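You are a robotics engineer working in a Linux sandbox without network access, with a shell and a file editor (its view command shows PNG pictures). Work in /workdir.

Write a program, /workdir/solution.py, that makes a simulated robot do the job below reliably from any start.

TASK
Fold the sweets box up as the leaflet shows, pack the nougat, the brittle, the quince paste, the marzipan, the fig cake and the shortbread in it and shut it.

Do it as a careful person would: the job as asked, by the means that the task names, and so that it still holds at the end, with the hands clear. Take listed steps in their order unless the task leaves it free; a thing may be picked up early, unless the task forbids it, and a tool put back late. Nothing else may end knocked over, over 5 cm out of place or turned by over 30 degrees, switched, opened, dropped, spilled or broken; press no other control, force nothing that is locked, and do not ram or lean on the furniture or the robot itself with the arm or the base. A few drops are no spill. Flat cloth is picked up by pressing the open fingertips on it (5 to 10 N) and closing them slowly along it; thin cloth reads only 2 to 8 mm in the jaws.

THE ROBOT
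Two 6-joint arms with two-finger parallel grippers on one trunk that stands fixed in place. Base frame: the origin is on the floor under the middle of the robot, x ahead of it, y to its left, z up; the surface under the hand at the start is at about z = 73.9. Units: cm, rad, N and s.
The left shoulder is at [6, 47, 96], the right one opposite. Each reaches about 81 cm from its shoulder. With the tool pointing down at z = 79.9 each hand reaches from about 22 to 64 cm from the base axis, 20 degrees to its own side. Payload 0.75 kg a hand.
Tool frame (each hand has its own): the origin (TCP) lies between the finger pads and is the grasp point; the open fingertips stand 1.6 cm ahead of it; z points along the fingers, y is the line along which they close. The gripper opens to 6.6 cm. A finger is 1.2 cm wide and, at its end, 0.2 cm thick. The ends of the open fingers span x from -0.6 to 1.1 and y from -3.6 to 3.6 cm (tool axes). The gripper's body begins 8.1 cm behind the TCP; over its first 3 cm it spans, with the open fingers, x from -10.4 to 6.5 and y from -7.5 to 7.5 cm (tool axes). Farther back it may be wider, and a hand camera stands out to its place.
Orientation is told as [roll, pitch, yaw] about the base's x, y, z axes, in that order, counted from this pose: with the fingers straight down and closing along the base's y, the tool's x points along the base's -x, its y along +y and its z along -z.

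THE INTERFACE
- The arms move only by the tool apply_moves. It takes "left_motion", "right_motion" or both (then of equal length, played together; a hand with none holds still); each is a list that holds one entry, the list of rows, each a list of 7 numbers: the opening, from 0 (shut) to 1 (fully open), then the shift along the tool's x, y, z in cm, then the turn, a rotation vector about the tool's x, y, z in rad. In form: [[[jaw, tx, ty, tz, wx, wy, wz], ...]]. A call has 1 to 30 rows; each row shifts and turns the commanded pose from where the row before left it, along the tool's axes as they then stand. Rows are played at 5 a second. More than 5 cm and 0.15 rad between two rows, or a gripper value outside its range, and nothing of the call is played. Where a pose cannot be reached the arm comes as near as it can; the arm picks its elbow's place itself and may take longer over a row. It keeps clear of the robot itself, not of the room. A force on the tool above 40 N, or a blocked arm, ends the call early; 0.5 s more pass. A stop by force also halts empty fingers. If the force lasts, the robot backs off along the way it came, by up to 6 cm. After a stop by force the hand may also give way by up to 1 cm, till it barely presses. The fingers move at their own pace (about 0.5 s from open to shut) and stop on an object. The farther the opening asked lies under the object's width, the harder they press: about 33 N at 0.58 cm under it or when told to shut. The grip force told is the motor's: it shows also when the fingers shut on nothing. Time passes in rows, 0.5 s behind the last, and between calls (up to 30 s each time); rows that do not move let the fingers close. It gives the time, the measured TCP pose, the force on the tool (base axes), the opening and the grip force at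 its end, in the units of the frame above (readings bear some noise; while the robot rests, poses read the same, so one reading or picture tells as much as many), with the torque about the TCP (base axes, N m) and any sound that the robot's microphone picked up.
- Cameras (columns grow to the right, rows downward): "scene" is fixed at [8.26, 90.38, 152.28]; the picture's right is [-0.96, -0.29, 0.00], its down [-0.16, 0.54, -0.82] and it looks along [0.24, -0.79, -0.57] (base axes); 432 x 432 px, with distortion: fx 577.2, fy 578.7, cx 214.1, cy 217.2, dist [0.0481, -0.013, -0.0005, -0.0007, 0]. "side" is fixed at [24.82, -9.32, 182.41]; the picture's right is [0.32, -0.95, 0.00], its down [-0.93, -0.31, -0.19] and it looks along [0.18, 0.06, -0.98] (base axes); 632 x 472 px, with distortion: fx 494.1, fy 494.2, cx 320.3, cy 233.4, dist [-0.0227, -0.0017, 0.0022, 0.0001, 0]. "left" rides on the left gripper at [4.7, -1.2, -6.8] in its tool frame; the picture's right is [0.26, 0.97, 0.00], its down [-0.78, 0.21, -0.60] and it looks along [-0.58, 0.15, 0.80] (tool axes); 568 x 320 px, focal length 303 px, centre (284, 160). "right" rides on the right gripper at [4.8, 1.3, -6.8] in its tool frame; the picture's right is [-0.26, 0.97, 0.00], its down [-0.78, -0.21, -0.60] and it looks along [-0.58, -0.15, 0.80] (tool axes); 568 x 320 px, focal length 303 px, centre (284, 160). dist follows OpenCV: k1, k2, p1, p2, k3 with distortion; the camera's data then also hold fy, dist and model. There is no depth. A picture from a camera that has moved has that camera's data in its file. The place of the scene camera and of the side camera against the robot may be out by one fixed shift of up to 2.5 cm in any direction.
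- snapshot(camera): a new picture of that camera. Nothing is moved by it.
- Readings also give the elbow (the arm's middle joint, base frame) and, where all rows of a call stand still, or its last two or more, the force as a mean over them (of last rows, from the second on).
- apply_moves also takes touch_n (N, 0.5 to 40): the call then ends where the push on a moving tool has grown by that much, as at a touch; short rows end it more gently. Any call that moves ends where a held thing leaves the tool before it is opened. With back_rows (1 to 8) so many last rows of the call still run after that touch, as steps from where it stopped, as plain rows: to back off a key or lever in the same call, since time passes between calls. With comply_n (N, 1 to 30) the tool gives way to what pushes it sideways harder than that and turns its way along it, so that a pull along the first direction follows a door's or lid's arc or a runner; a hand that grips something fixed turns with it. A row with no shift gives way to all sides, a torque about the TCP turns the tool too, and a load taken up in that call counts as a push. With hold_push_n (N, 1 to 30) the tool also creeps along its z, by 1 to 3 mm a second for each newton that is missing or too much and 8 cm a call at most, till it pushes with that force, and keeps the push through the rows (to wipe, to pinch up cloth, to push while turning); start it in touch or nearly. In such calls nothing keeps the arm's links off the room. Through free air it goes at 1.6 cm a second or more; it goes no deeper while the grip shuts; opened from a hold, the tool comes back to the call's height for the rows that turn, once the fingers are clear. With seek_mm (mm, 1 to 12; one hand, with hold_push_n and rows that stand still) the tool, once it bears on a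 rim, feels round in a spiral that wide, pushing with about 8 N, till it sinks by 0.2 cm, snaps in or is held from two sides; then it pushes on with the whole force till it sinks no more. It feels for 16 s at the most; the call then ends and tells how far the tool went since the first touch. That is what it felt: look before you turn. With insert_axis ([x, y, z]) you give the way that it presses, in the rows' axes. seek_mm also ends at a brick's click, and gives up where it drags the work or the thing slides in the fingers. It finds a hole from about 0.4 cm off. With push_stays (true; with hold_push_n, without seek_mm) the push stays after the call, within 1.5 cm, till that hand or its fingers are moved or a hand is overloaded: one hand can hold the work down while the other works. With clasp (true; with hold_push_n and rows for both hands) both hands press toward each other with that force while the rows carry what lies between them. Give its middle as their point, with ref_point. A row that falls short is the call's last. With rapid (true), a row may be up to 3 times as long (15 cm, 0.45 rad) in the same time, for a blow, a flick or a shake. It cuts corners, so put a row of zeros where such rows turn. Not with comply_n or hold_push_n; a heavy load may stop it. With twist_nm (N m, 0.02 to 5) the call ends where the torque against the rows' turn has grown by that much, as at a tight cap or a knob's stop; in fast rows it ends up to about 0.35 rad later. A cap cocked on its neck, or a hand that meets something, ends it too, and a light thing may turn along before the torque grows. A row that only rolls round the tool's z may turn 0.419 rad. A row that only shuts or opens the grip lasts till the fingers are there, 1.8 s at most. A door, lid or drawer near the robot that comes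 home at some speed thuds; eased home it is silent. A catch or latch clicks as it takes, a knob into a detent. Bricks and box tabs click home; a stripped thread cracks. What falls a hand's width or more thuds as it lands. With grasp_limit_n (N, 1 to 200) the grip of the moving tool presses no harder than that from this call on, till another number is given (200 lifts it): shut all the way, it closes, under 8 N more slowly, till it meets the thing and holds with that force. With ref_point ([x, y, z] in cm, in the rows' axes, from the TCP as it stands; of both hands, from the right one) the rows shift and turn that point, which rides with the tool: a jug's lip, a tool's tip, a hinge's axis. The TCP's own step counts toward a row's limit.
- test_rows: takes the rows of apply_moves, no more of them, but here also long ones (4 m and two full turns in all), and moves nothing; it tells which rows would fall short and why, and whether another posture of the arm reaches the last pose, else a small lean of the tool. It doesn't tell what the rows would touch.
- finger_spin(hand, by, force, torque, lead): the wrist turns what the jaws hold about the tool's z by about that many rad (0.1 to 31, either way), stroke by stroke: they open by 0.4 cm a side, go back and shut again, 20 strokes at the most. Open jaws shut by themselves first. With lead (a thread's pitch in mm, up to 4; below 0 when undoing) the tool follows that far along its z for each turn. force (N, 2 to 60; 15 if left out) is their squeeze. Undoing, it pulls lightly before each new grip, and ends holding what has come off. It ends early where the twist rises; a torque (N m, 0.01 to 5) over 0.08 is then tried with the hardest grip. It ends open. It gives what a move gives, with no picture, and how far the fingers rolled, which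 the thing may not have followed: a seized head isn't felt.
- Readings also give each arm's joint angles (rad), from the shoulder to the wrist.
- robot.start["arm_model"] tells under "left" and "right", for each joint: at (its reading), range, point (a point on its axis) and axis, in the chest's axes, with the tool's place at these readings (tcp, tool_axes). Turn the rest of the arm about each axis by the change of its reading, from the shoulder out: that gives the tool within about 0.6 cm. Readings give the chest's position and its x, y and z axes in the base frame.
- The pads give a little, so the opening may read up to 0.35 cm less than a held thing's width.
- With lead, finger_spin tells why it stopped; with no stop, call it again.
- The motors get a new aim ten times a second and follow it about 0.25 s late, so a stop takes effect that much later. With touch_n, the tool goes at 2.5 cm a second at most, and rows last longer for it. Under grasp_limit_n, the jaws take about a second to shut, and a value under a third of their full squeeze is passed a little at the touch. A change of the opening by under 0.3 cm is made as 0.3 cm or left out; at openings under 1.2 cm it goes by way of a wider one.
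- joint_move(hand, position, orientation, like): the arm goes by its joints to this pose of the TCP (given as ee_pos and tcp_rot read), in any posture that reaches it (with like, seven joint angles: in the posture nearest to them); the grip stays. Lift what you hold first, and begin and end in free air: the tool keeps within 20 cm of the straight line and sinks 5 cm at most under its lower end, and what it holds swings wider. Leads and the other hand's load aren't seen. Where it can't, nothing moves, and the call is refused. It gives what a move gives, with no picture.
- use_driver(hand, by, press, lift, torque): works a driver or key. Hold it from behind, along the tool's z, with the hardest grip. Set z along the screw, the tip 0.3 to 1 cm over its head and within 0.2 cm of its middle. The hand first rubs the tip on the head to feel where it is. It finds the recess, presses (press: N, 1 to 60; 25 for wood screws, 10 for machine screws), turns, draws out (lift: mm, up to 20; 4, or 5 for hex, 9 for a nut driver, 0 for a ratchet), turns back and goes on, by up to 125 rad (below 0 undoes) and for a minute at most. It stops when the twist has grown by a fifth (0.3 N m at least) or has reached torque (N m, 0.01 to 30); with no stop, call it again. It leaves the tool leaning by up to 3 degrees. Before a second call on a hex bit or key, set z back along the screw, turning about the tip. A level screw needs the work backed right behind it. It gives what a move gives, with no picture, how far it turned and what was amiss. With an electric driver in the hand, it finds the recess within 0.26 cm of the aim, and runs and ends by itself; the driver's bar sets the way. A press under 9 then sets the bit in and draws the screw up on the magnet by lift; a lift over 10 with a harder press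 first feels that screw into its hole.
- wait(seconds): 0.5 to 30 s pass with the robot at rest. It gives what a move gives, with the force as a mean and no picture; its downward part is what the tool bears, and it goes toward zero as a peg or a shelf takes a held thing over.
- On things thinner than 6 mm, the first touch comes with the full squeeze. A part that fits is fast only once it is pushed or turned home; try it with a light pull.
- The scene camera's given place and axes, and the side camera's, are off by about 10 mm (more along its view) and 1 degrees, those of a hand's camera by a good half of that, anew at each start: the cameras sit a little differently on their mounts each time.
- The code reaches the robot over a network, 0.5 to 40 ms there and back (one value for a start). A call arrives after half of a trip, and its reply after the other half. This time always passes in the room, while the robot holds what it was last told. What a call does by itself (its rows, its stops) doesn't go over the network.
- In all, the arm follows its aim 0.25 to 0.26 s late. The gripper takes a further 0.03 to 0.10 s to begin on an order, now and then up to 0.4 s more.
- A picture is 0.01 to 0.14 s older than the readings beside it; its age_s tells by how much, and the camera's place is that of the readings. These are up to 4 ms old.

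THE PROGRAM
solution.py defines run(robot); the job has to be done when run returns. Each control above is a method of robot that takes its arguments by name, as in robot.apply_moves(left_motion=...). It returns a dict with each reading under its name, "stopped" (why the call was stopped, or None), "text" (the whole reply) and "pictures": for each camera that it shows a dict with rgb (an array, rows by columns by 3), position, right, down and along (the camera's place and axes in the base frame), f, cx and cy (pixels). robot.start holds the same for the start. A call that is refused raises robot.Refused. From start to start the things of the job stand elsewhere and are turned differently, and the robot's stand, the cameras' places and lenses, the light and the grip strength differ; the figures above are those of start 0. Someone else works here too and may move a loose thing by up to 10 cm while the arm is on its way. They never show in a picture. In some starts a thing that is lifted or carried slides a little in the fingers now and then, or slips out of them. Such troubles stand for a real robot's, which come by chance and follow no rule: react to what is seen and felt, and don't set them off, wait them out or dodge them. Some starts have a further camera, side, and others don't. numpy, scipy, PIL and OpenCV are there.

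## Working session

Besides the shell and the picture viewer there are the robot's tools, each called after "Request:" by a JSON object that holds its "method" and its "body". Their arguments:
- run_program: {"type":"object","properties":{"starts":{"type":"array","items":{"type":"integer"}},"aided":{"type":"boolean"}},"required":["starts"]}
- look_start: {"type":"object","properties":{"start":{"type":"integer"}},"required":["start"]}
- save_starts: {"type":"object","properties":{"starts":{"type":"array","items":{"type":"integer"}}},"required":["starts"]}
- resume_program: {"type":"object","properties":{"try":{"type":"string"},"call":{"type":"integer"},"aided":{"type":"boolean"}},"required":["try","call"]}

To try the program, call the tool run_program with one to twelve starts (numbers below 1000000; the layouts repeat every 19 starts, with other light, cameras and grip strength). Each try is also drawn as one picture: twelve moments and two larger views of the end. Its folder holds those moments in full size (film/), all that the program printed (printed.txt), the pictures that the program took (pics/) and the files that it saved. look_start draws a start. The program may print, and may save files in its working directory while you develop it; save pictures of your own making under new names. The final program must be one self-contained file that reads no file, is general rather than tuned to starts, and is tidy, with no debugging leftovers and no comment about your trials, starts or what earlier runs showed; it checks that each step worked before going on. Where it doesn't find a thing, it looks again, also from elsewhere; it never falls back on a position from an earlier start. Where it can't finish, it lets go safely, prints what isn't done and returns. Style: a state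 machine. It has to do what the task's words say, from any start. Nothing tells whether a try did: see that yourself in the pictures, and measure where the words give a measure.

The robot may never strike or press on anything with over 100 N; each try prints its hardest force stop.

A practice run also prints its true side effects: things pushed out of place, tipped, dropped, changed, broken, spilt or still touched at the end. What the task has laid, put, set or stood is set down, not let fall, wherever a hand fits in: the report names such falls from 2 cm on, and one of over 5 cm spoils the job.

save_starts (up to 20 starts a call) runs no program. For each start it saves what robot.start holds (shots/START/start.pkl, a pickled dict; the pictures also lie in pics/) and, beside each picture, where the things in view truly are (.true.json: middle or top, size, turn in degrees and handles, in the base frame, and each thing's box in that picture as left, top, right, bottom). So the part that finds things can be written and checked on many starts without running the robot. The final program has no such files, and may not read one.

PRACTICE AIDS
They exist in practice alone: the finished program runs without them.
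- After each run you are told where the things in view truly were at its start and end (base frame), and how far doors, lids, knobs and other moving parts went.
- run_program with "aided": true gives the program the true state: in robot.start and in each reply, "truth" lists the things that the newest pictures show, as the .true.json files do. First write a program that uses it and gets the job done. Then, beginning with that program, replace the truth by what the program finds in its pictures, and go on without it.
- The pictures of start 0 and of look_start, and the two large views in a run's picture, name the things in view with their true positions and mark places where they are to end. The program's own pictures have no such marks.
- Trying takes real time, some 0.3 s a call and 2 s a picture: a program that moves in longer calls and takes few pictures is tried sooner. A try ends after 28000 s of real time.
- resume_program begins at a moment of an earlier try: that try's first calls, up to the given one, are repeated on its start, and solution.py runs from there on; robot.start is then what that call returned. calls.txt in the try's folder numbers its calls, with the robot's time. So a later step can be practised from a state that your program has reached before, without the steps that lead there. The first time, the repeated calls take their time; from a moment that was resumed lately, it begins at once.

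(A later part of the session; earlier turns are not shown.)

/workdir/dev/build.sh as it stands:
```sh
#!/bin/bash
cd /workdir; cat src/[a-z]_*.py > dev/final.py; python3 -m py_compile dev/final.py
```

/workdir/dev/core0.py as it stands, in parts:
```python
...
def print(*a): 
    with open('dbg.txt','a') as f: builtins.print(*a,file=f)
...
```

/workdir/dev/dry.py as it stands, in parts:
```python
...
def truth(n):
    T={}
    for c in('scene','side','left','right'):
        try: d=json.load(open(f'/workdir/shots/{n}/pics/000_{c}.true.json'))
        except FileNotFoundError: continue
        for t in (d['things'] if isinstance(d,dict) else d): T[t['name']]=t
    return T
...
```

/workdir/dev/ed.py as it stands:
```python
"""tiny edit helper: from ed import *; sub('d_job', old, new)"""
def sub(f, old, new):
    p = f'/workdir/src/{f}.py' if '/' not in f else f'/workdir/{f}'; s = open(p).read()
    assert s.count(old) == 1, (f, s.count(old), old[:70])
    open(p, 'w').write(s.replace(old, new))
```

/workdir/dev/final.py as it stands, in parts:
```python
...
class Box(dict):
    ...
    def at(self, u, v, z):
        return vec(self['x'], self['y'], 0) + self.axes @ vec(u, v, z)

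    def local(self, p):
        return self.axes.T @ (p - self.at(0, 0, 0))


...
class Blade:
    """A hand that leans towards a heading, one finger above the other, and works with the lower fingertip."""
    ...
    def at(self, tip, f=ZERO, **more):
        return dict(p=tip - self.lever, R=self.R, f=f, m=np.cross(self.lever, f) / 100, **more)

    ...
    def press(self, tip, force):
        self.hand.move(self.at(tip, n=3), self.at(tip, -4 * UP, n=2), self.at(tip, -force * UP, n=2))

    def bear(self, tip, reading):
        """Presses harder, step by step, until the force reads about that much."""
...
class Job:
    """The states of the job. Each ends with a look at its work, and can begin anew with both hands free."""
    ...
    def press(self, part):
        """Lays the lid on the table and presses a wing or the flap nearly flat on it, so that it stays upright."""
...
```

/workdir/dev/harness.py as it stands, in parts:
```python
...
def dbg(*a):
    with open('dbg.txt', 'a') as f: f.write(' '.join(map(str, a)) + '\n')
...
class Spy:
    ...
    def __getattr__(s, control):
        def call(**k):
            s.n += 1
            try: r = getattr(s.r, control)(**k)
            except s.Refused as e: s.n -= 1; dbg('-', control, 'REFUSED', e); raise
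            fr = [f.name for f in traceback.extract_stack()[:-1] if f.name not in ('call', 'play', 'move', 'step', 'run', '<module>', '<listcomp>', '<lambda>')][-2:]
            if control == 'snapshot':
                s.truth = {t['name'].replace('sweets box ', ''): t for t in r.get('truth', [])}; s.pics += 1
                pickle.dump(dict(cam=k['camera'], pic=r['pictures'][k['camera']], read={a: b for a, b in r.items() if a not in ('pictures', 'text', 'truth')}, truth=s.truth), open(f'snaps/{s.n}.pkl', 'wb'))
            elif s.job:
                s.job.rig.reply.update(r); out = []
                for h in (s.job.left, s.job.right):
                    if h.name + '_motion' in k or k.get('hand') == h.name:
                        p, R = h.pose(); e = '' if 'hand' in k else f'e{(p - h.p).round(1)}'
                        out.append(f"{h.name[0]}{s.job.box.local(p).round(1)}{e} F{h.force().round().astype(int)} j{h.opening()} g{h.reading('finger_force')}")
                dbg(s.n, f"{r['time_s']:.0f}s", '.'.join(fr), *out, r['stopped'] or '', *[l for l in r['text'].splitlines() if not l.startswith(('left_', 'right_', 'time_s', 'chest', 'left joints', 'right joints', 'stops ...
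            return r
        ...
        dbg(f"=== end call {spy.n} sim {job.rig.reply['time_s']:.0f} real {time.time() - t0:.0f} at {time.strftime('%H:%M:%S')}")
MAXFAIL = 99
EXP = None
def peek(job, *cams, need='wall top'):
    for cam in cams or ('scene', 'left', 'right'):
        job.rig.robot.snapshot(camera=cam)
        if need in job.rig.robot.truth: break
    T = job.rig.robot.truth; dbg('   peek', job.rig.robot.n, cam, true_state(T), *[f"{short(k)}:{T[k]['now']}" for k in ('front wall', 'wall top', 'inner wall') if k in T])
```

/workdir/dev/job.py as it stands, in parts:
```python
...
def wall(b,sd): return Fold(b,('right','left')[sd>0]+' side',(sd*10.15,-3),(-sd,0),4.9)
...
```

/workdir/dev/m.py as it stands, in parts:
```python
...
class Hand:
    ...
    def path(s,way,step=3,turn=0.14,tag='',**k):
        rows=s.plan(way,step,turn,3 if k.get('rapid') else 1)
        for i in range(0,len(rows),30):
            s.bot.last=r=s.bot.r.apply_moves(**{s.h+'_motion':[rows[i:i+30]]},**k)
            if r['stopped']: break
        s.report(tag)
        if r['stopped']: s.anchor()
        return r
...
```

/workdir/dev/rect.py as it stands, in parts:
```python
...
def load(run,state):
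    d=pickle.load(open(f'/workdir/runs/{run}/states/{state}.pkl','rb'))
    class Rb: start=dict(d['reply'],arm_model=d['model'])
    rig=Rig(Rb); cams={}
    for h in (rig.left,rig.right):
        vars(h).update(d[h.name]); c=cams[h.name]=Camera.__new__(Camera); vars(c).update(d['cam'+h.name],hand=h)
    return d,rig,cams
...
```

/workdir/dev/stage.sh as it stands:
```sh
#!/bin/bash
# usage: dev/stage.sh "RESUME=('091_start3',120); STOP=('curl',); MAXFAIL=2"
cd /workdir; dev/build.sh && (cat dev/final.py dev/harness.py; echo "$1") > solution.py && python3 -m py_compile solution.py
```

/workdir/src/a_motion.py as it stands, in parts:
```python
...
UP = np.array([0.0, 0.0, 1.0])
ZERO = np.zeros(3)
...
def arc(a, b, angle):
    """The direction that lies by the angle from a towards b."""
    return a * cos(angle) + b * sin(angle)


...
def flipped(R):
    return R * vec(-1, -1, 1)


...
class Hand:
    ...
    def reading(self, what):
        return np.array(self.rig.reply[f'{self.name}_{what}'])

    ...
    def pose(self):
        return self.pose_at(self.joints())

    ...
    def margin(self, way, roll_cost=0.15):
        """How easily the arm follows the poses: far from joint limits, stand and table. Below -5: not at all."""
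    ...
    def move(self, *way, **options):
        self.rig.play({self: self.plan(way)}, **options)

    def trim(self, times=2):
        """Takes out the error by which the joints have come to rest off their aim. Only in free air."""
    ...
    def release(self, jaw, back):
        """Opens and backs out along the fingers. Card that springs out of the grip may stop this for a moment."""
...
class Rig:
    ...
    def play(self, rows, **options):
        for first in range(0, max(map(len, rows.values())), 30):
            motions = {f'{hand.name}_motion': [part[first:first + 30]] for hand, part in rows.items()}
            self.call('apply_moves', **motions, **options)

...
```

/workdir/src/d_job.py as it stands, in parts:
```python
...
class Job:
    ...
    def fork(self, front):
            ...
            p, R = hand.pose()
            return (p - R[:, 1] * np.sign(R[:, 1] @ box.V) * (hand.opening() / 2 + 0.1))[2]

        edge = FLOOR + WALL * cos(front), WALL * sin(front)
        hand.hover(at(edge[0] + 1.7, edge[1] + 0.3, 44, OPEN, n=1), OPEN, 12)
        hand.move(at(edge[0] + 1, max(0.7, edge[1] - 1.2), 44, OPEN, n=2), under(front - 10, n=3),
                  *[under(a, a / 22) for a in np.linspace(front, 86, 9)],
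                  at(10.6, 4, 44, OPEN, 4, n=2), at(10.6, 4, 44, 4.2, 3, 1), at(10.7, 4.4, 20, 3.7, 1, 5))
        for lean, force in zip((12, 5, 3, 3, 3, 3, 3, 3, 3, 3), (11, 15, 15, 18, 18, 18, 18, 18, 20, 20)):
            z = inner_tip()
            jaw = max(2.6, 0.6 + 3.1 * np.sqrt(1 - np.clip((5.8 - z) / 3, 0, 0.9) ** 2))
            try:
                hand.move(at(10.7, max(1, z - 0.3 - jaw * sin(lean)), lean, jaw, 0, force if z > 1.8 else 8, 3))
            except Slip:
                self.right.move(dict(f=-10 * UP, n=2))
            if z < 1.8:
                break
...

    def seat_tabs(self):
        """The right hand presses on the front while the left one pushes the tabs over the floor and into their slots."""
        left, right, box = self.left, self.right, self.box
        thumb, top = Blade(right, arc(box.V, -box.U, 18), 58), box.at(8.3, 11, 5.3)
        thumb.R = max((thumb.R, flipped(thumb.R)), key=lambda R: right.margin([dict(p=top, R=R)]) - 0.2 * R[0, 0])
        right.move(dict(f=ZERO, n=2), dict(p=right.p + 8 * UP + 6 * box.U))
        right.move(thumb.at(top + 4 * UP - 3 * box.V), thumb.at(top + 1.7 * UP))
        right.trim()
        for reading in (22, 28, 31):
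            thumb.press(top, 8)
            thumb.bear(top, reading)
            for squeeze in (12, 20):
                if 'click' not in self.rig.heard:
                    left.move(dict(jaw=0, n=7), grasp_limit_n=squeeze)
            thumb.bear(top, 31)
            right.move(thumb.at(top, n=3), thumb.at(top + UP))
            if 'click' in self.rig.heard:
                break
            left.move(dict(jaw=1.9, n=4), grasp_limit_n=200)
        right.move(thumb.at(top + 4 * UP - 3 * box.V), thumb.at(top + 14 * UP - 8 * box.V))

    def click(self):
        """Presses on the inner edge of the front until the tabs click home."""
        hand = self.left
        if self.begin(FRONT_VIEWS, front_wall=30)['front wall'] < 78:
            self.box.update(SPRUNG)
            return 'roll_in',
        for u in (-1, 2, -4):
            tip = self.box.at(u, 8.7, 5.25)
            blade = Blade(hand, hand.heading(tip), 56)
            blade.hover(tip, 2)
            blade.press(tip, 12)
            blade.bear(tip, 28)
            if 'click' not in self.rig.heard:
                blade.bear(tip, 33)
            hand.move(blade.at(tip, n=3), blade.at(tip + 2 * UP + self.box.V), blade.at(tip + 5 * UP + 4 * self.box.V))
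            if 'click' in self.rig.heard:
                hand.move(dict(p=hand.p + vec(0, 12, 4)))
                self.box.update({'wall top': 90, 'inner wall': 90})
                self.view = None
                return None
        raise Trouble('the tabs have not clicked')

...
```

View /workdir/view/a.png

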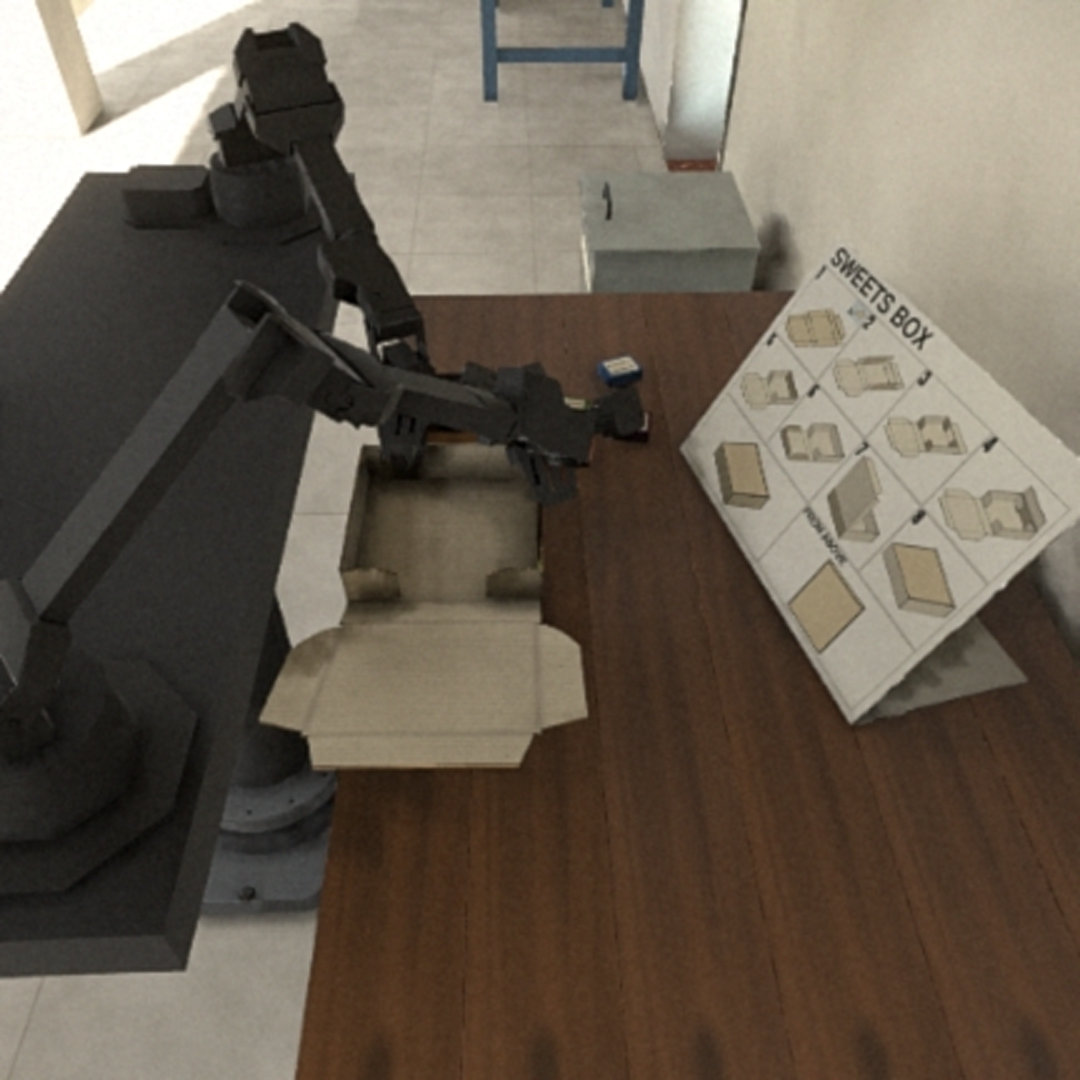

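```bash
cd /workdir; python3 - <<'E'
s=open('dev/harness.py').read()
s=s.replace("""g{h.reading('finger_force')}")""","""g{h.reading('finger_force')}" + (f" T{h.reading('torque')}" if TORQUE else ''))""")
s=s.replace("MAXFAIL = 99\n","MAXFAIL = 99\nTORQUE = False\n")
open('dev/harness.py','w').write(s)
E
cat > dev/exp.py <<'E'
RESUME=[('100_start5',315),('100_start16',436)]; MAXFAIL=1; TORQUE=True
def wt(job):
    peek(job); return job.rig.robot.truth.get('wall top',{}).get('now',0)
def seat(self):
    left, right, box = self.left, self.right, self.box
    left.move(dict(jaw=0, n=7), grasp_limit_n=8); wt(self)
    right.move(dict(f=ZERO, n=2), dict(p=right.p + 8 * UP + 6 * box.U))
    first=True
    for heading,lean,u,v in ((32,58,7.5,10.6),(32,50,7.5,10.2),(42,58,7,10.5)):
        off = box.local(left.pose()[0])[1]-9.85; dbg('OFF',off,heading,lean)
        thumb, top = Blade(right, arc(box.V, -box.U, heading), lean), box.at(u, v+off, 5.4)
        thumb.R = max((thumb.R, flipped(thumb.R)), key=lambda R: right.margin([dict(p=top, R=R)]) - 0.2 * R[0, 0])
        try:
            right.move(*[thumb.at(top + 4 * UP - 3 * box.V)][:first], thumb.at(top + 1.7 * UP)); first=False
            right.trim()
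            thumb.press(top, 5); wt(self)
            thumb.bear(top, 25); wt(self)
            thumb.bear(top, 32); w=wt(self)
            if w<70:
                left.move(dict(jaw=1.3, n=4), grasp_limit_n=200); w=wt(self)
                left.move(dict(jaw=0, n=7), grasp_limit_n=8); w=wt(self)
        except Trouble as e: dbg('TROUBLE',e); w=wt(self)
        right.move(thumb.at(top, n=3), thumb.at(top + 1.7*UP)); w=wt(self)
        if w>69: break
    right.move(thumb.at(top + 4 * UP - 3 * box.V), thumb.at(top + 14 * UP - 8 * box.V))
Job.seat_tabs=seat
def EXP(job,spy):
    return job.states[job.index]!=('bring','lid')
E
dev/stage.sh "$(cat dev/exp.py)"; cat dev/dry.py | head -40
```

```text
"""Kinematic dry run of dev/final.py: python3 dev/dry.py [starts] ; looks return the expected state plus a small error"""
import sys,pickle,json,time; sys.path.insert(0,'/workdir/dev')
import final
from final import *
np.set_printoptions(precision=2,suppress=True,linewidth=200,legacy='1.25')
class Fake:
    class Refused(Exception): pass
    def __init__(s,n):
        s.start=pickle.load(open(f'/workdir/shots/{n}/start.pkl','rb')); s.r=dict(s.start); s.calls=0; s.pics=0; s.width=.19
        s.arm={h:Arm(s.start['arm_model'][h],s.start['chest position']) for h in('left','right')}; s.q={h:np.array(s.r[h+'_joint angles'])[JOINTS] for h in s.arm}
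    def out(s):
        s.calls+=1
        for h,a in s.arm.items():
            p,R,_=a.forward(s.q[h]); s.r[h+'_ee_pos']=list(p+TABLE); s.r[h+'_tcp_rot']=list(Rotation.from_matrix(R@TOOL_DOWN).as_euler('xyz')); s.r[h+'_joint angles']=list(np.insert(s.q[h],2,0))
        return dict(s.r,stopped=None,text='heard: click')
    def apply_moves(s,left_motion=None,right_motion=None,**k):
        for h,mo in(('left',left_motion),('right',right_motion)):
            if not mo: continue
            assert 1<=len(mo[0])<=30; json.dumps(mo); p,R,_=s.arm[h].forward(s.q[h])
            for r in mo[0]: p=p+R@r[1:4]; R=R@spin(r[4:]); s.q[h],e=s.arm[h].inverse(p,R,s.q[h]); s.r[h+'_opening']=round(max(s.width,r[0]*6.6),2)
        s.r['time_s']+=.5+.2*len((left_motion or right_motion)[0]); return s.out()
    def joint_move(s,hand,position,orientation,like): s.q[hand]=np.array(like)[JOINTS]; s.r['time_s']+=2; return s.out()
    def wait(s,seconds): s.r['time_s']+=seconds; return s.out()
    def snapshot(s,camera): s.pics+=1; return s.out()
def truth(n):
    T={}
    for c in('scene','side','left','right'):
        try: d=json.load(open(f'/workdir/shots/{n}/pics/000_{c}.true.json'))
        except FileNotFoundError: continue
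        for t in (d['things'] if isinstance(d,dict) else d): T[t['name']]=t
    return T
def dry(n,noise=1,verbose=False,psi=None):
    f=Fake(n); job=Job(f); T=truth(n); rnd=np.random.default_rng(n); b=T['sweets box']; P=[*b['centre'][:2],b['yaw']%360-180]
    class Fit:
        quality=1
        def __init__(s,view,box,spreads): s.box=box; s.first=spreads['x']==7
        def by_area(s,c=0): return s
        def by_edges(s): return s
        def doubt(s): return 0
        def values(s):
```

Request:
{"method": "resume_program", "body": {"try": "100_start5", "call": 315, "aided": true}}

```text
start 5: the program ran to its end; ended at 543 s after 44 calls; force stops 1, the hardest at 40 N; side effects: none; picture: runs/104_start5/film.png
truly, at the start (base frame, cm): sweets box middle [47.1, -24.2, 74.0], turned 159.0 degrees; nougat middle [37.5, 4.8, 74.8], turned -3.0 degrees; sweets box inside top [47.0, -24.4, 74.2], turned 159.0 degrees; brittle middle [39.5, 14.3, 74.8], turned -22.0 degrees; quince paste middle [49.0, 2.0, 74.8], turned -13.0 degrees; marzipan middle [49.0, 9.7, 74.8], turned -10.0 degrees; fig cake middle [57.2, 6.5, 74.8], turned -11.0 degrees; shortbread middle [57.0, 18.2, 74.8], turned 21.0 degrees; sweets box right front ear middle [39.7, -7.8, 74.0], turned to -0.0 degrees (shut 90.0, open 0.0); sweets box right side middle [35.3, -19.8, 74.0], turned to 0.0 degrees (shut 90.0, open 0.0); sweets box right back ear middle [30.9, -31.6, 74.0], turned to 0.0 degrees (shut 90.0, open 0.0); sweets box front wall middle [51.5, -12.4, 74.0], turned to -0.0 degrees (shut 90.0, open 0.0); sweets box inner wall middle [53.4, -7.2, 74.0], turned to 0.0 degrees (shut 90.0, open 0.0); sweets box wall top middle [52.5, -9.8, 74.0],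 turned to -0.0 degrees (shut 90.0, open 0.0); sweets box back wall middle [42.7, -36.0, 74.0], turned to -0.0 degrees (shut 90.0, open 0.0); sweets box left side middle [58.9, -28.6, 74.0], turned to 0.0 degrees (shut 90.0, open 0.0)
truly, at the end (base frame, cm): sweets box middle [33.0, -14.8, 74.0], turned 178.0 degrees; nougat middle [31.7, 8.5, 74.8], turned -4.0 degrees; sweets box inside top [33.0, -14.9, 74.2], turned 178.0 degrees; brittle middle [39.5, 14.3, 74.8], turned -22.0 degrees; quince paste middle [49.0, 2.0, 74.8], turned -13.0 degrees; marzipan middle [49.0, 9.7, 74.8], turned -10.0 degrees; fig cake middle [57.2, 6.5, 74.8], turned -11.0 degrees; shortbread middle [57.0, 18.2, 74.8], turned 21.0 degrees; sweets box lid flap middle [32.1, -49.5, 83.0], turned to 0.3 degrees (shut 90.0, open 0.0); sweets box lid middle [32.3, -38.6, 79.1], turned to -2.6 degrees (shut 90.0, open 0.0); sweets box left lid wing middle [44.0, -39.2, 79.3], turned to 0.6 degrees (shut 90.0, open 0.0); sweets box right lid wing middle [20.7, -38.6, 79.2], turned to 0.1 degrees (shut 90.0, open 0.0); sweets box back wall middle [32.6, -27.2, 75.0], turned to 22.1 degrees (shut 90.0, open 0.0); sweets box left back ear middle [40.2, -24.8, 76.5], turned to 90.4 degrees (shut 90.0, open 0.0); sweets box right back ear middle [25.3, -24.3, 76.5], turned to 92.0 degrees (shut 90.0, open 0.0); sweets box left side middle [43.2, -15.0, 76.5], turned to 88.9 degrees (shut 90.0, open 0.0)
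truly, parts that move: sweets box right front ear turns from 90 (shut) to 0 (open) degrees: -0 at the start, -0 to 91.5 on the way, 89.6 at the end; sweets box right side turns from 90 (shut) to 0 (open) degrees: 0 at the start, 0 to 88.9 on the way, 88.9 at the end; sweets box right back ear turns from 90 (shut) to 0 (open) degrees: 0 at the start, 0 to 92 on the way, 92 at the end; sweets box front wall turns from 90 (shut) to 0 (open) degrees: -0 at the start, -0 to 90.6 on the way, 89.5 at the end; sweets box inner wall turns from 90 (shut) to 0 (open) degrees: 0 at the start, 0 to 123.2 on the way, 99.4 at the end; sweets box wall top turns from 90 (shut) to 0 (open) degrees: -0 at the start, -0 to 81.2 on the way, 79.6 at the end; sweets box back wall turns from 90 (shut) to 0 (open) degrees: -0 at the start, -0 to 23.7 on the way, 22.1 at the end; sweets box left side turns from 90 (shut) to 0 (open) degrees: 0 at the start, 0 to 88.9 on the way, 88.9 at the end
roll_in: apply_moves ended early: stopped in row 5 (right hand): the force on the tool passed its limit at 40 N (the readings are
```

```bash
cd /workdir; sed -n '/roll_in.fork/,$p' runs/104_start5/dbg.txt | cut -c1-200 | sed 's/ns=.*fw:/ fw:/' | head -90
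```

```text
327 503s roll_in.fork l[-4.7  8.8  5.3]e[-0.2 -0.1  0.3] F[-3  4  9] j3.7 g1.8 T[-0.35  0.01  0.1 ] 
328 504s roll_in.fork l[-4.7  8.9  5.5]e[-0.2  0.1  0.1] F[-2  2 14] j3.75 g2.8 T[-0.51  0.11  0.12] 
329 505s roll_in.fork l[-4.6  8.9  5.4]e[-0.1  0.2  0. ] F[-2  1 17] j3.73 g2.1 T[-0.61  0.14 -0.02] 
330 506s roll_in.fork l[-4.6  8.9  5.2]e[-0.1  0.2  0. ] F[-2  2 16] j3.73 g1.8 T[-0.58  0.14  0.01] 
331 508s roll_in.fork l[-4.7  9.2  4.3]e[-0.2  0.4 -0.7] F[ 3 -8 18] j3.7 g2.1 T[-0.32  0.21  0.1 ] 
332 509s roll_in.fork l[-4.6  9.1  4. ]e[-0.1  0.1  0. ] F[ 2 -7 19] j3.45 g1.5 T[-0.26  0.1   0.07] 
333 510s roll_in.fork l[-4.7  9.2  3.7]e[-0.2  0.1  0. ] F[ 2 -6 19] j3.2 g2.2 T[-0.21  0.12  0.06] 
334 511s roll_in.fork l[-4.7  9.2  3.2]e[-0.2 -0.  -0.2] F[ 4 -9 18] j3.0 g2.9 T[-0.25  0.15  0.05] 
335 513s roll_in.fork l[-4.8  9.3  2.4]e[-0.3  0.  -0.5] F[  4 -13  14] j2.65 g5.1 T[-0.19  0.06  0.06] 
336 514s roll_in.fork l[-5.2 10.   0.4]e[-0.7  0.7 -1.7] F[ 3 -7 12] j2.6 g3.3 T[-0.37 -0.01  0.12] 
337 515s roll_in.fork l[-5.2 10.   0.3]e[-0.7  0.6 -0.7] F[-4  5 11] j2.48 g0.0 T[0.05 0.06 0.05] 
338 516s roll_in.fork l[-5.3  9.7  0.7]e[-0.8 -0.2 -0.3] F[-3  2 -1] j1.68 g2.8 T[-0.2  -0.05  0.02] 
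339 519s roll_in.seat l[-5.3  9.7  0.7]e[-0.8 -0.2 -0.3] F[ 1 -5  5] j0.95 g7.0 T[0.   0.16 0.03] 
   peek 340 scene [34.2, -13.3] 1.0 t0 fw=91 wt=58 iw=121 bw=24  fw:90.6 wt:57.5 iw:121.2
341 521s roll_in.seat r[ 3.8 -2.6  8.4]e[-0.2 -0.1 -0.2] F[ 0  0 -4] j0.0 g25.9 T[ 0.03 -0.05 -0.07] 
OFF -0.1529505460916436 32 58
342 525s roll_in.seat r[ 7.3 10.5  7.1]e[-0.1 -0.1 -0.1] F[-5 -4  2] j0.0 g26.0 T[-0.03  0.05  0.18] 
343 525s seat.trim r[ 7.5 10.5  7.1]e[ 0.1 -0.  -0.2] F[ 0 -1 -2] j0.0 g25.5 T[0.04 0.08 0.07] 
344 526s seat.trim r[ 7.4 10.5  6.9]e[-0.  -0.1 -0.4] F[ 7  3 -4] j0.0 g25.5 T[0.   0.09 0.15] 
345 528s seat.press r[ 7.4 10.3  5.3]e[-0.  -0.2 -0.2] F[ 2  3 13] j0.0 g26.0 T[0.09 0.36 0.08] 
   peek 346 scene [34.2, -13.2] 1.0 t0 fw=90 wt=60 iw=119  fw:90.5 wt:60.5 iw:119.0
347 529s seat.bear r[ 7.4 10.3  5.3]e[-0.1 -0.2 -0.3] F[ 3  9 25] j0.0 g25.8 T[ 0.27  0.49 -0.21] 
   peek 348 scene [34.2, -13.2] 1.0 t0 fw=90 wt=63 iw=116  fw:90.5 wt:63.4 iw:116.3
349 530s seat.bear r[ 7.4 10.3  5.1]e[-0.1 -0.3 -0.4] F[ 1 10 31] j0.0 g26.0 T[ 0.31  0.37 -0.49] 
   peek 350 scene [34.2, -13.2] 1.0 t0 fw=90 wt=72 iw=108  fw:90.5 wt:71.9 iw:108.2
351 531s roll_in.seat r[ 7.3 10.1  5.9]e[-0.2 -0.4 -1.4] F[ 7  5 -8] j0.0 g26.0 T[-0.17 -0.3  -0.42]  heard: click, click
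   peek 352 scene [34.3, -13.3] 0.0 t3 fw=90 wt=81 iw=99  fw:90.4 wt:81.0 iw:99.4
353 533s roll_in.seat r[5.5 7.4 8.1]e[ -1.9   4.8 -11.5] F[-3 -2  0] j0.0 g25.7 T[-0.02  0.1   0.12] stopped in row 5 (right hand): the force on the tool passed its limit at 40 N (the readings are fro
!!! roll_in: apply_moves ended early: stopped in row 5 (right hand): the force on the tool passed its limit at 40 N (the readings are from after the stop); the commanded pose is now the measured one
354 534s let_go.release r[ 7.8  5.  11.1]e[0.4 0.4 0.9] F[ 3  2 -3] j0.0 g26.0 T[ 0.01 -0.08 -0.14] 
355 536s let_go.rise r[ 7.4  4.7 24.9]e[-0.1  0.1  0.9] F[ 3  1 -2] j0.0 g26.1 T[ 0.   -0.12 -0.1 ] 
356 538s jump.swing r[ -1.5 -34.3  24.2] F[4 0 0] j0.0 g26.2 T[0.02 0.15 0.02] 
357 539s let_go.release l[-6.1  8.3  6.6]e[-0.  -0.2  0.6] F[ 1 -2 -4] j6.6 g0.0 T[-0.15 -0.03 -0.04] 
358 541s let_go.rise l[-6.1  8.7 20.3]e[0.  0.2 0.3] F[-2  6 -3] j6.6 g0.1 T[-0.15  0.   -0.03] 
359 543s jump.swing l[-1.9 49.6 20.4] F[ 4 -2  1] j6.6 g0.0 T[ 0.09  0.09 -0.01] 
=== ('roll_in',) call 359 sim 543 real 167 at 20:16:47 pics 5
=== end call 359 sim 543 real 167 at 20:16:47
```

```bash
cd /workdir; ls runs/104_start5/film runs/104_start5/pics | tr '\n' ' '; python3 -c "
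import cv2,numpy as np,pickle
ims=[pickle.load(open(f'runs/104_start5/snaps/{n}.pkl','rb'))['pic']['rgb'][120:280,110:290,::-1] for n in (346,350,352)]
import glob
fs=sorted(glob.glob('runs/104_start5/film/*'))
f=cv2.imread(fs[8]); print(f.shape)
cv2.imwrite('view/a.png',cv2.resize(np.hstack(ims),None,fx=3,fy=3,interpolation=cv2.INTER_CUBIC))
"
```

```text
runs/104_start5/film: 00_485s.png 01_511s.png 02_511s.png 03_519s.png 04_528s.png 05_528s.png 06_529s.png 07_529s.png 08_530s.png 09_531s.png 10_531s.png 11_543s.png  runs/104_start5/pics: 361_right.json 361_right.png 387_scene.json 387_scene.png 393_scene.json 393_scene.png 395_scene.json 395_scene.png 397_scene.json 397_scene.png 399_scene.json 399_scene.png (400, 640, 3)
```

View /workdir/view/a.png

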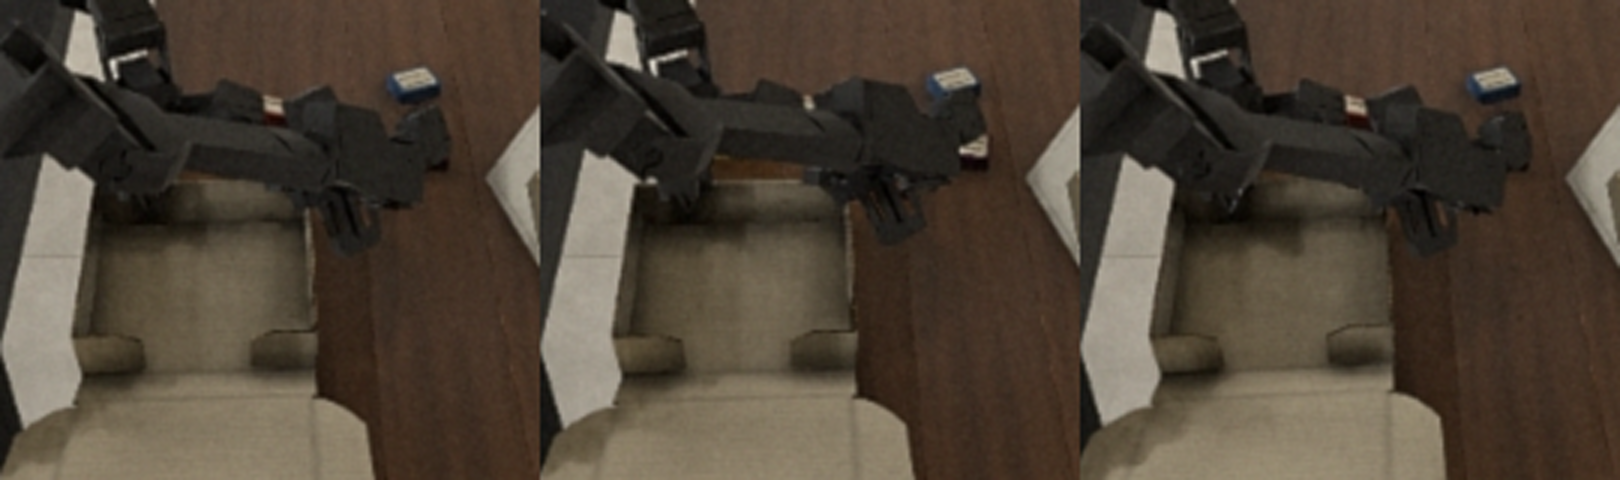

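View /workdir/runs/104_start5/film.png

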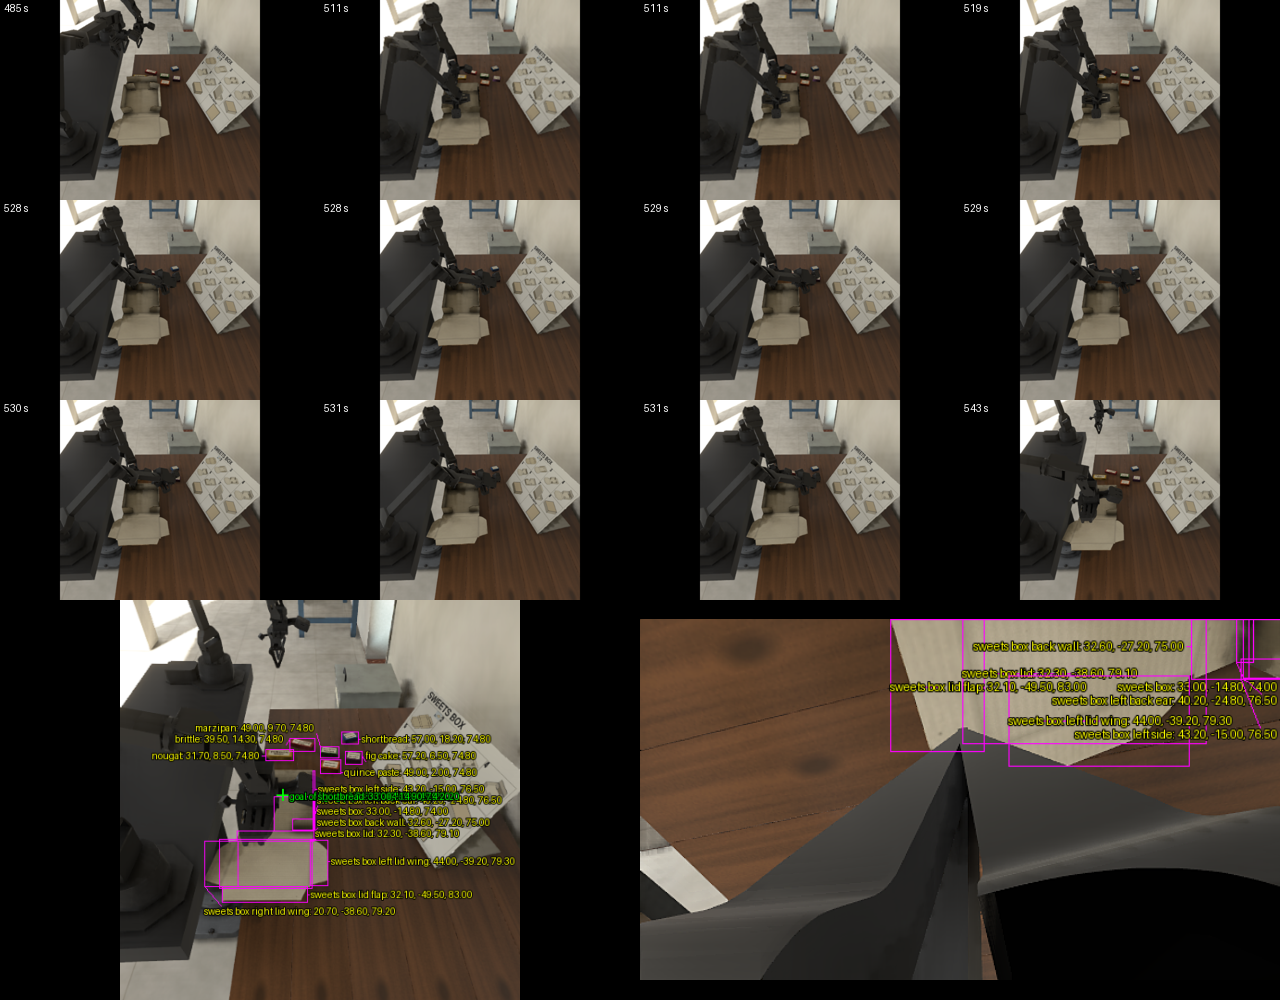

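```bash
cd /workdir; python3 - <<'E'
import sys; sys.path.insert(0,'dev')
from ed import sub
s=open('src/d_job.py').read()
a=s.index('    def seat_tabs(self):'); b=s.index('    def click(self):')
s=s[:a]+'''    def seat_tabs(self):
        """While the left hand holds the front together, the right one presses it down so that the tabs go in.

        It presses with the back of a finger, from so far round that its body stays clear of the side wall.
        """
        left, right, box = self.left, self.right, self.box
        left.move(dict(jaw=0, n=7), grasp_limit_n=8)
        right.move(dict(f=ZERO, n=2), dict(p=right.p + 8 * UP + 6 * box.U))
        thumb, top = Blade(right, arc(box.V, -box.U, 32), 58), box.at(7.3, box.local(left.pose()[0])[1] + 1.4, 5.3)
        thumb.R = max((thumb.R, flipped(thumb.R)), key=lambda R: right.margin([dict(p=top, R=R)]) - 0.2 * R[0, 0])
        right.move(thumb.at(top + 4 * UP - 3 * box.V), thumb.at(top + 1.7 * UP))
        right.trim()
        with suppress(Trouble):
            thumb.press(top, 5)
            for reading in (24, 29, 32, 32):
                if 'click' not in self.rig.heard:
                    thumb.bear(top, reading)
                    right.move(dict(n=4))
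        right.move(thumb.at(top, n=3))
        right.release(0.5, 5)
        right.move(dict(p=right.p + 11 * UP - 4 * box.V))

'''+s[b:]
s=s.replace("for lean, force in zip((12, 5, 3, 3, 3, 3, 3, 3, 3, 3), (11, 15, 15, 18, 18, 18, 18, 18, 20, 20)):","for lean, force in [(12, 11), (5, 15), (3, 15)] + [(3, 18)] * 4 + [(3, 20)] * 8:")
open('src/d_job.py','w').write(s)
E
cat > dev/exp.py <<'E'
RESUME=[('100_start5',315),('100_start16',436)]; MAXFAIL=3; TORQUE=True
def EXP(job,spy):
    if job.states[job.index][0]=='roll_in' and not hasattr(job,'w'):
        job.w=1; seat=job.seat_tabs; play=job.rig.play
        def s():
            def p(*a,**k): play(*a,**k); job.right.p[2]<9 and job.right.p[1]>-8 and peek(job,'scene')
            job.rig.play=p
            try: seat()
            finally: job.rig.play=play
        job.seat_tabs=s
    return job.states[job.index]!=('bring','lid')
E
dev/stage.sh "$(cat dev/exp.py)"
```

```text
(no output)
```

Request:
{"method": "resume_program", "body": {"try": "100_start5", "call": 315, "aided": true}}

```text
start 5: the program ran to its end; ended at 620 s after 119 calls; force stops 0; side effects: none; picture: runs/105_start5/film.png
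truly, at the start (base frame, cm): sweets box middle [47.1, -24.2, 74.0], turned 159.0 degrees; nougat middle [37.5, 4.8, 74.8], turned -3.0 degrees; sweets box inside top [47.0, -24.4, 74.2], turned 159.0 degrees; brittle middle [39.5, 14.3, 74.8], turned -22.0 degrees; quince paste middle [49.0, 2.0, 74.8], turned -13.0 degrees; marzipan middle [49.0, 9.7, 74.8], turned -10.0 degrees; fig cake middle [57.2, 6.5, 74.8], turned -11.0 degrees; shortbread middle [57.0, 18.2, 74.8], turned 21.0 degrees; sweets box right front ear middle [39.7, -7.8, 74.0], turned to -0.0 degrees (shut 90.0, open 0.0); sweets box right side middle [35.3, -19.8, 74.0], turned to 0.0 degrees (shut 90.0, open 0.0); sweets box right back ear middle [30.9, -31.6, 74.0], turned to 0.0 degrees (shut 90.0, open 0.0); sweets box front wall middle [51.5, -12.4, 74.0], turned to -0.0 degrees (shut 90.0, open 0.0); sweets box inner wall middle [53.4, -7.2, 74.0], turned to 0.0 degrees (shut 90.0, open 0.0); sweets box wall top middle [52.5, -9.8, 74.0], turned to -0.0 degrees (shut 90.0, open 0.0); sweets box back wall middle [42.7, -36.0, 74.0], turned to -0.0 degrees (shut 90.0, open 0.0); sweets box left side middle [58.9, -28.6, 74.0], turned to 0.0 degrees (shut 90.0, open 0.0)
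truly, at the end (base frame, cm): sweets box middle [34.3, -12.8, 74.0], turned 178.0 degrees; nougat middle [31.7, 8.5, 74.8], turned -4.0 degrees; sweets box inside top [34.3, -13.0, 74.2], turned 178.0 degrees; brittle middle [39.5, 14.3, 74.8], turned -22.0 degrees; quince paste middle [49.0, 2.0, 74.8], turned -13.0 degrees; marzipan middle [49.0, 9.7, 74.8], turned -10.0 degrees; fig cake middle [57.2, 6.5, 74.8], turned -11.0 degrees; shortbread middle [57.0, 18.2, 74.8], turned 21.0 degrees; sweets box wall top middle [34.6, -3.0, 79.0], turned to 80.9 degrees (shut 90.0, open 0.0); sweets box front wall middle [34.6, -2.6, 76.5], turned to 89.5 degrees (shut 90.0, open 0.0); sweets box inner wall middle [34.6, -3.3, 76.7], turned to 98.1 degrees (shut 90.0, open 0.0); sweets box left front ear middle [41.9, -3.2, 76.6], turned to 89.6 degrees (shut 90.0, open 0.0); sweets box right side middle [24.1, -12.5, 76.5], turned to 88.8 degrees (shut 90.0, open 0.0); sweets box left side middle [44.5, -13.1, 76.5], turned to 88.8 degrees (shut 90.0, open 0.0); sweets box right back ear middle [26.6, -22.3, 76.6], turned to 92.0 degrees (shut 90.0, open 0.0); sweets box back wall middle [34.0, -25.2, 75.1], turned to 24.9 degrees (shut 90.0, open 0.0)
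truly, parts that move: sweets box right front ear turns from 90 (shut) to 0 (open) degrees: -0 at the start, -0 to 94.5 on the way, 89.6 at the end; sweets box right side turns from 90 (shut) to 0 (open) degrees: 0 at the start, 0 to 88.8 on the way, 88.8 at the end; sweets box right back ear turns from 90 (shut) to 0 (open) degrees: 0 at the start, 0 to 92 on the way, 92 at the end; sweets box front wall turns from 90 (shut) to 0 (open) degrees: -0 at the start, -0 to 91.3 on the way, 89.5 at the end; sweets box inner wall turns from 90 (shut) to 0 (open) degrees: 0 at the start, 0 to 123.2 on the way, 98.1 at the end; sweets box wall top turns from 90 (shut) to 0 (open) degrees: -0 at the start, -0 to 80.9 on the way, 80.9 at the end; sweets box back wall turns from 90 (shut) to 0 (open) degrees: -0 at the start, -0 to 25.5 on the way, 24.9 at the end; sweets box left side turns from 90 (shut) to 0 (open) degrees: 0 at the start, 0 to 88.8 on the way, 88.8 at the end
roll_in: the front has sprung open
```

Request:
{"method": "resume_program", "body": {"try": "100_start16", "call": 436, "aided": true}}

```text
start 16: the program ran to its end; ended at 908 s after 139 calls; force stops 0; side effects: none; picture: runs/106_start16/film.png
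truly, at the start (base frame, cm): sweets box middle [38.4, -20.3, 74.0], turned -154.0 degrees; nougat middle [30.2, 6.4, 74.8], turned 17.0 degrees; sweets box inside top [38.5, -20.4, 74.2], turned -154.0 degrees; brittle middle [29.3, 17.8, 74.8], turned -11.0 degrees; quince paste middle [41.5, 8.7, 74.8], turned 14.0 degrees; marzipan middle [43.2, 23.0, 74.8], turned 5.0 degrees; fig cake middle [55.5, 5.4, 74.8], turned 12.0 degrees; shortbread middle [56.9, 17.2, 74.8], turned 31.0 degrees; sweets box front wall middle [32.9, -8.9, 74.0], turned to -0.0 degrees (shut 90.0, open 0.0); sweets box wall top middle [31.7, -6.4, 74.0], turned to -0.0 degrees (shut 90.0, open 0.0); sweets box inner wall middle [30.5, -4.0, 74.0], turned to 0.0 degrees (shut 90.0, open 0.0); sweets box left front ear middle [44.2, -3.3, 74.0], turned to -0.0 degrees (shut 90.0, open 0.0); sweets box right front ear middle [21.5, -14.4, 74.0], turned to -0.0 degrees (shut 90.0, open 0.0); sweets box left side middle [49.8, -14.7, 74.0], turned to 0.0 degrees (shut 90.0, open 0.0); sweets box right side middle [27.1, -25.8, 74.0], turned to 0.0 degrees (shut 90.0, open 0.0); sweets box back wall middle [44.0, -31.6, 74.0], turned to -0.0 degrees (shut 90.0, open 0.0)
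truly, at the end (base frame, cm): sweets box middle [32.5, -14.6, 74.0], turned -166.0 degrees; nougat middle [28.4, -19.2, 75.1], turned -76.0 degrees; brittle middle [33.1, -17.9, 75.1], turned -76.0 degrees; quince paste middle [37.8, -15.8, 75.1], turned -76.0 degrees; marzipan middle [31.2, -9.3, 75.1], turned -77.0 degrees; fig cake middle [55.7, 5.4, 74.8], turned 13.0 degrees; shortbread middle [56.9, 17.2, 74.8], turned 31.0 degrees; sweets box lid flap middle [40.1, -44.8, 85.4], turned to 86.5 degrees (shut 90.0, open 0.0); sweets box right lid wing middle [28.8, -39.1, 80.8], turned to 93.2 degrees (shut 90.0, open 0.0); sweets box lid middle [38.2, -37.4, 78.9], turned to 26.0 degrees (shut 90.0, open 0.0); sweets box left lid wing middle [47.4, -34.5, 80.8], turned to 93.3 degrees (shut 90.0, open 0.0); sweets box right back ear middle [27.7, -25.9, 76.6], turned to 91.5 degrees (shut 90.0, open 0.0); sweets box back wall middle [35.6, -26.9, 74.2], turned to 2.7 degrees (shut 90.0, open 0.0); sweets box left back ear middle [42.1, -22.3, 76.5], turned to 91.2 degrees (shut 90.0, open 0.0); sweets box right side middle [22.6, -17.1, 76.5], turned to 88.8 degrees (shut 90.0, open 0.0); sweets box left side middle [42.4, -12.1, 76.5], turned to 89.1 degrees (shut 90.0, open 0.0)
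truly, parts that move: sweets box front wall turns from 90 (shut) to 0 (open) degrees: -0 at the start, -0 to 89.5 on the way, 89.5 at the end; sweets box wall top turns from 90 (shut) to 0 (open) degrees: -0 at the start, -0 to 81.3 on the way, 81.2 at the end; sweets box inner wall turns from 90 (shut) to 0 (open) degrees: 0 at the start, 0 to 97.8 on the way, 97.8 at the end; sweets box left front ear turns from 90 (shut) to 0 (open) degrees: -0 at the start, -0 to -0 on the way, -0 at the end; sweets box right front ear turns from 90 (shut) to 0 (open) degrees: -0 at the start, -0 to 89.6 on the way, 89.6 at the end; sweets box left side turns from 90 (shut) to 0 (open) degrees: 0 at the start, 0 to 89.1 on the way, 89.1 at the end; sweets box right side turns from 90 (shut) to 0 (open) degrees: 0 at the start, 0 to 88.8 on the way, 88.8 at the end; sweets box back wall turns from 90 (shut) to 0 (open) degrees: -0 at the start, -0 to 2.7 on the way, 2.7 at the end
pack nougat: apply_moves ended early: stopped in row 15 (left hand): the held thing left the tool; the commanded pose is now the m
pack fig cake: the fig cake is not in the fingers
pack fig cake: the fig cake is not in the fingers
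```

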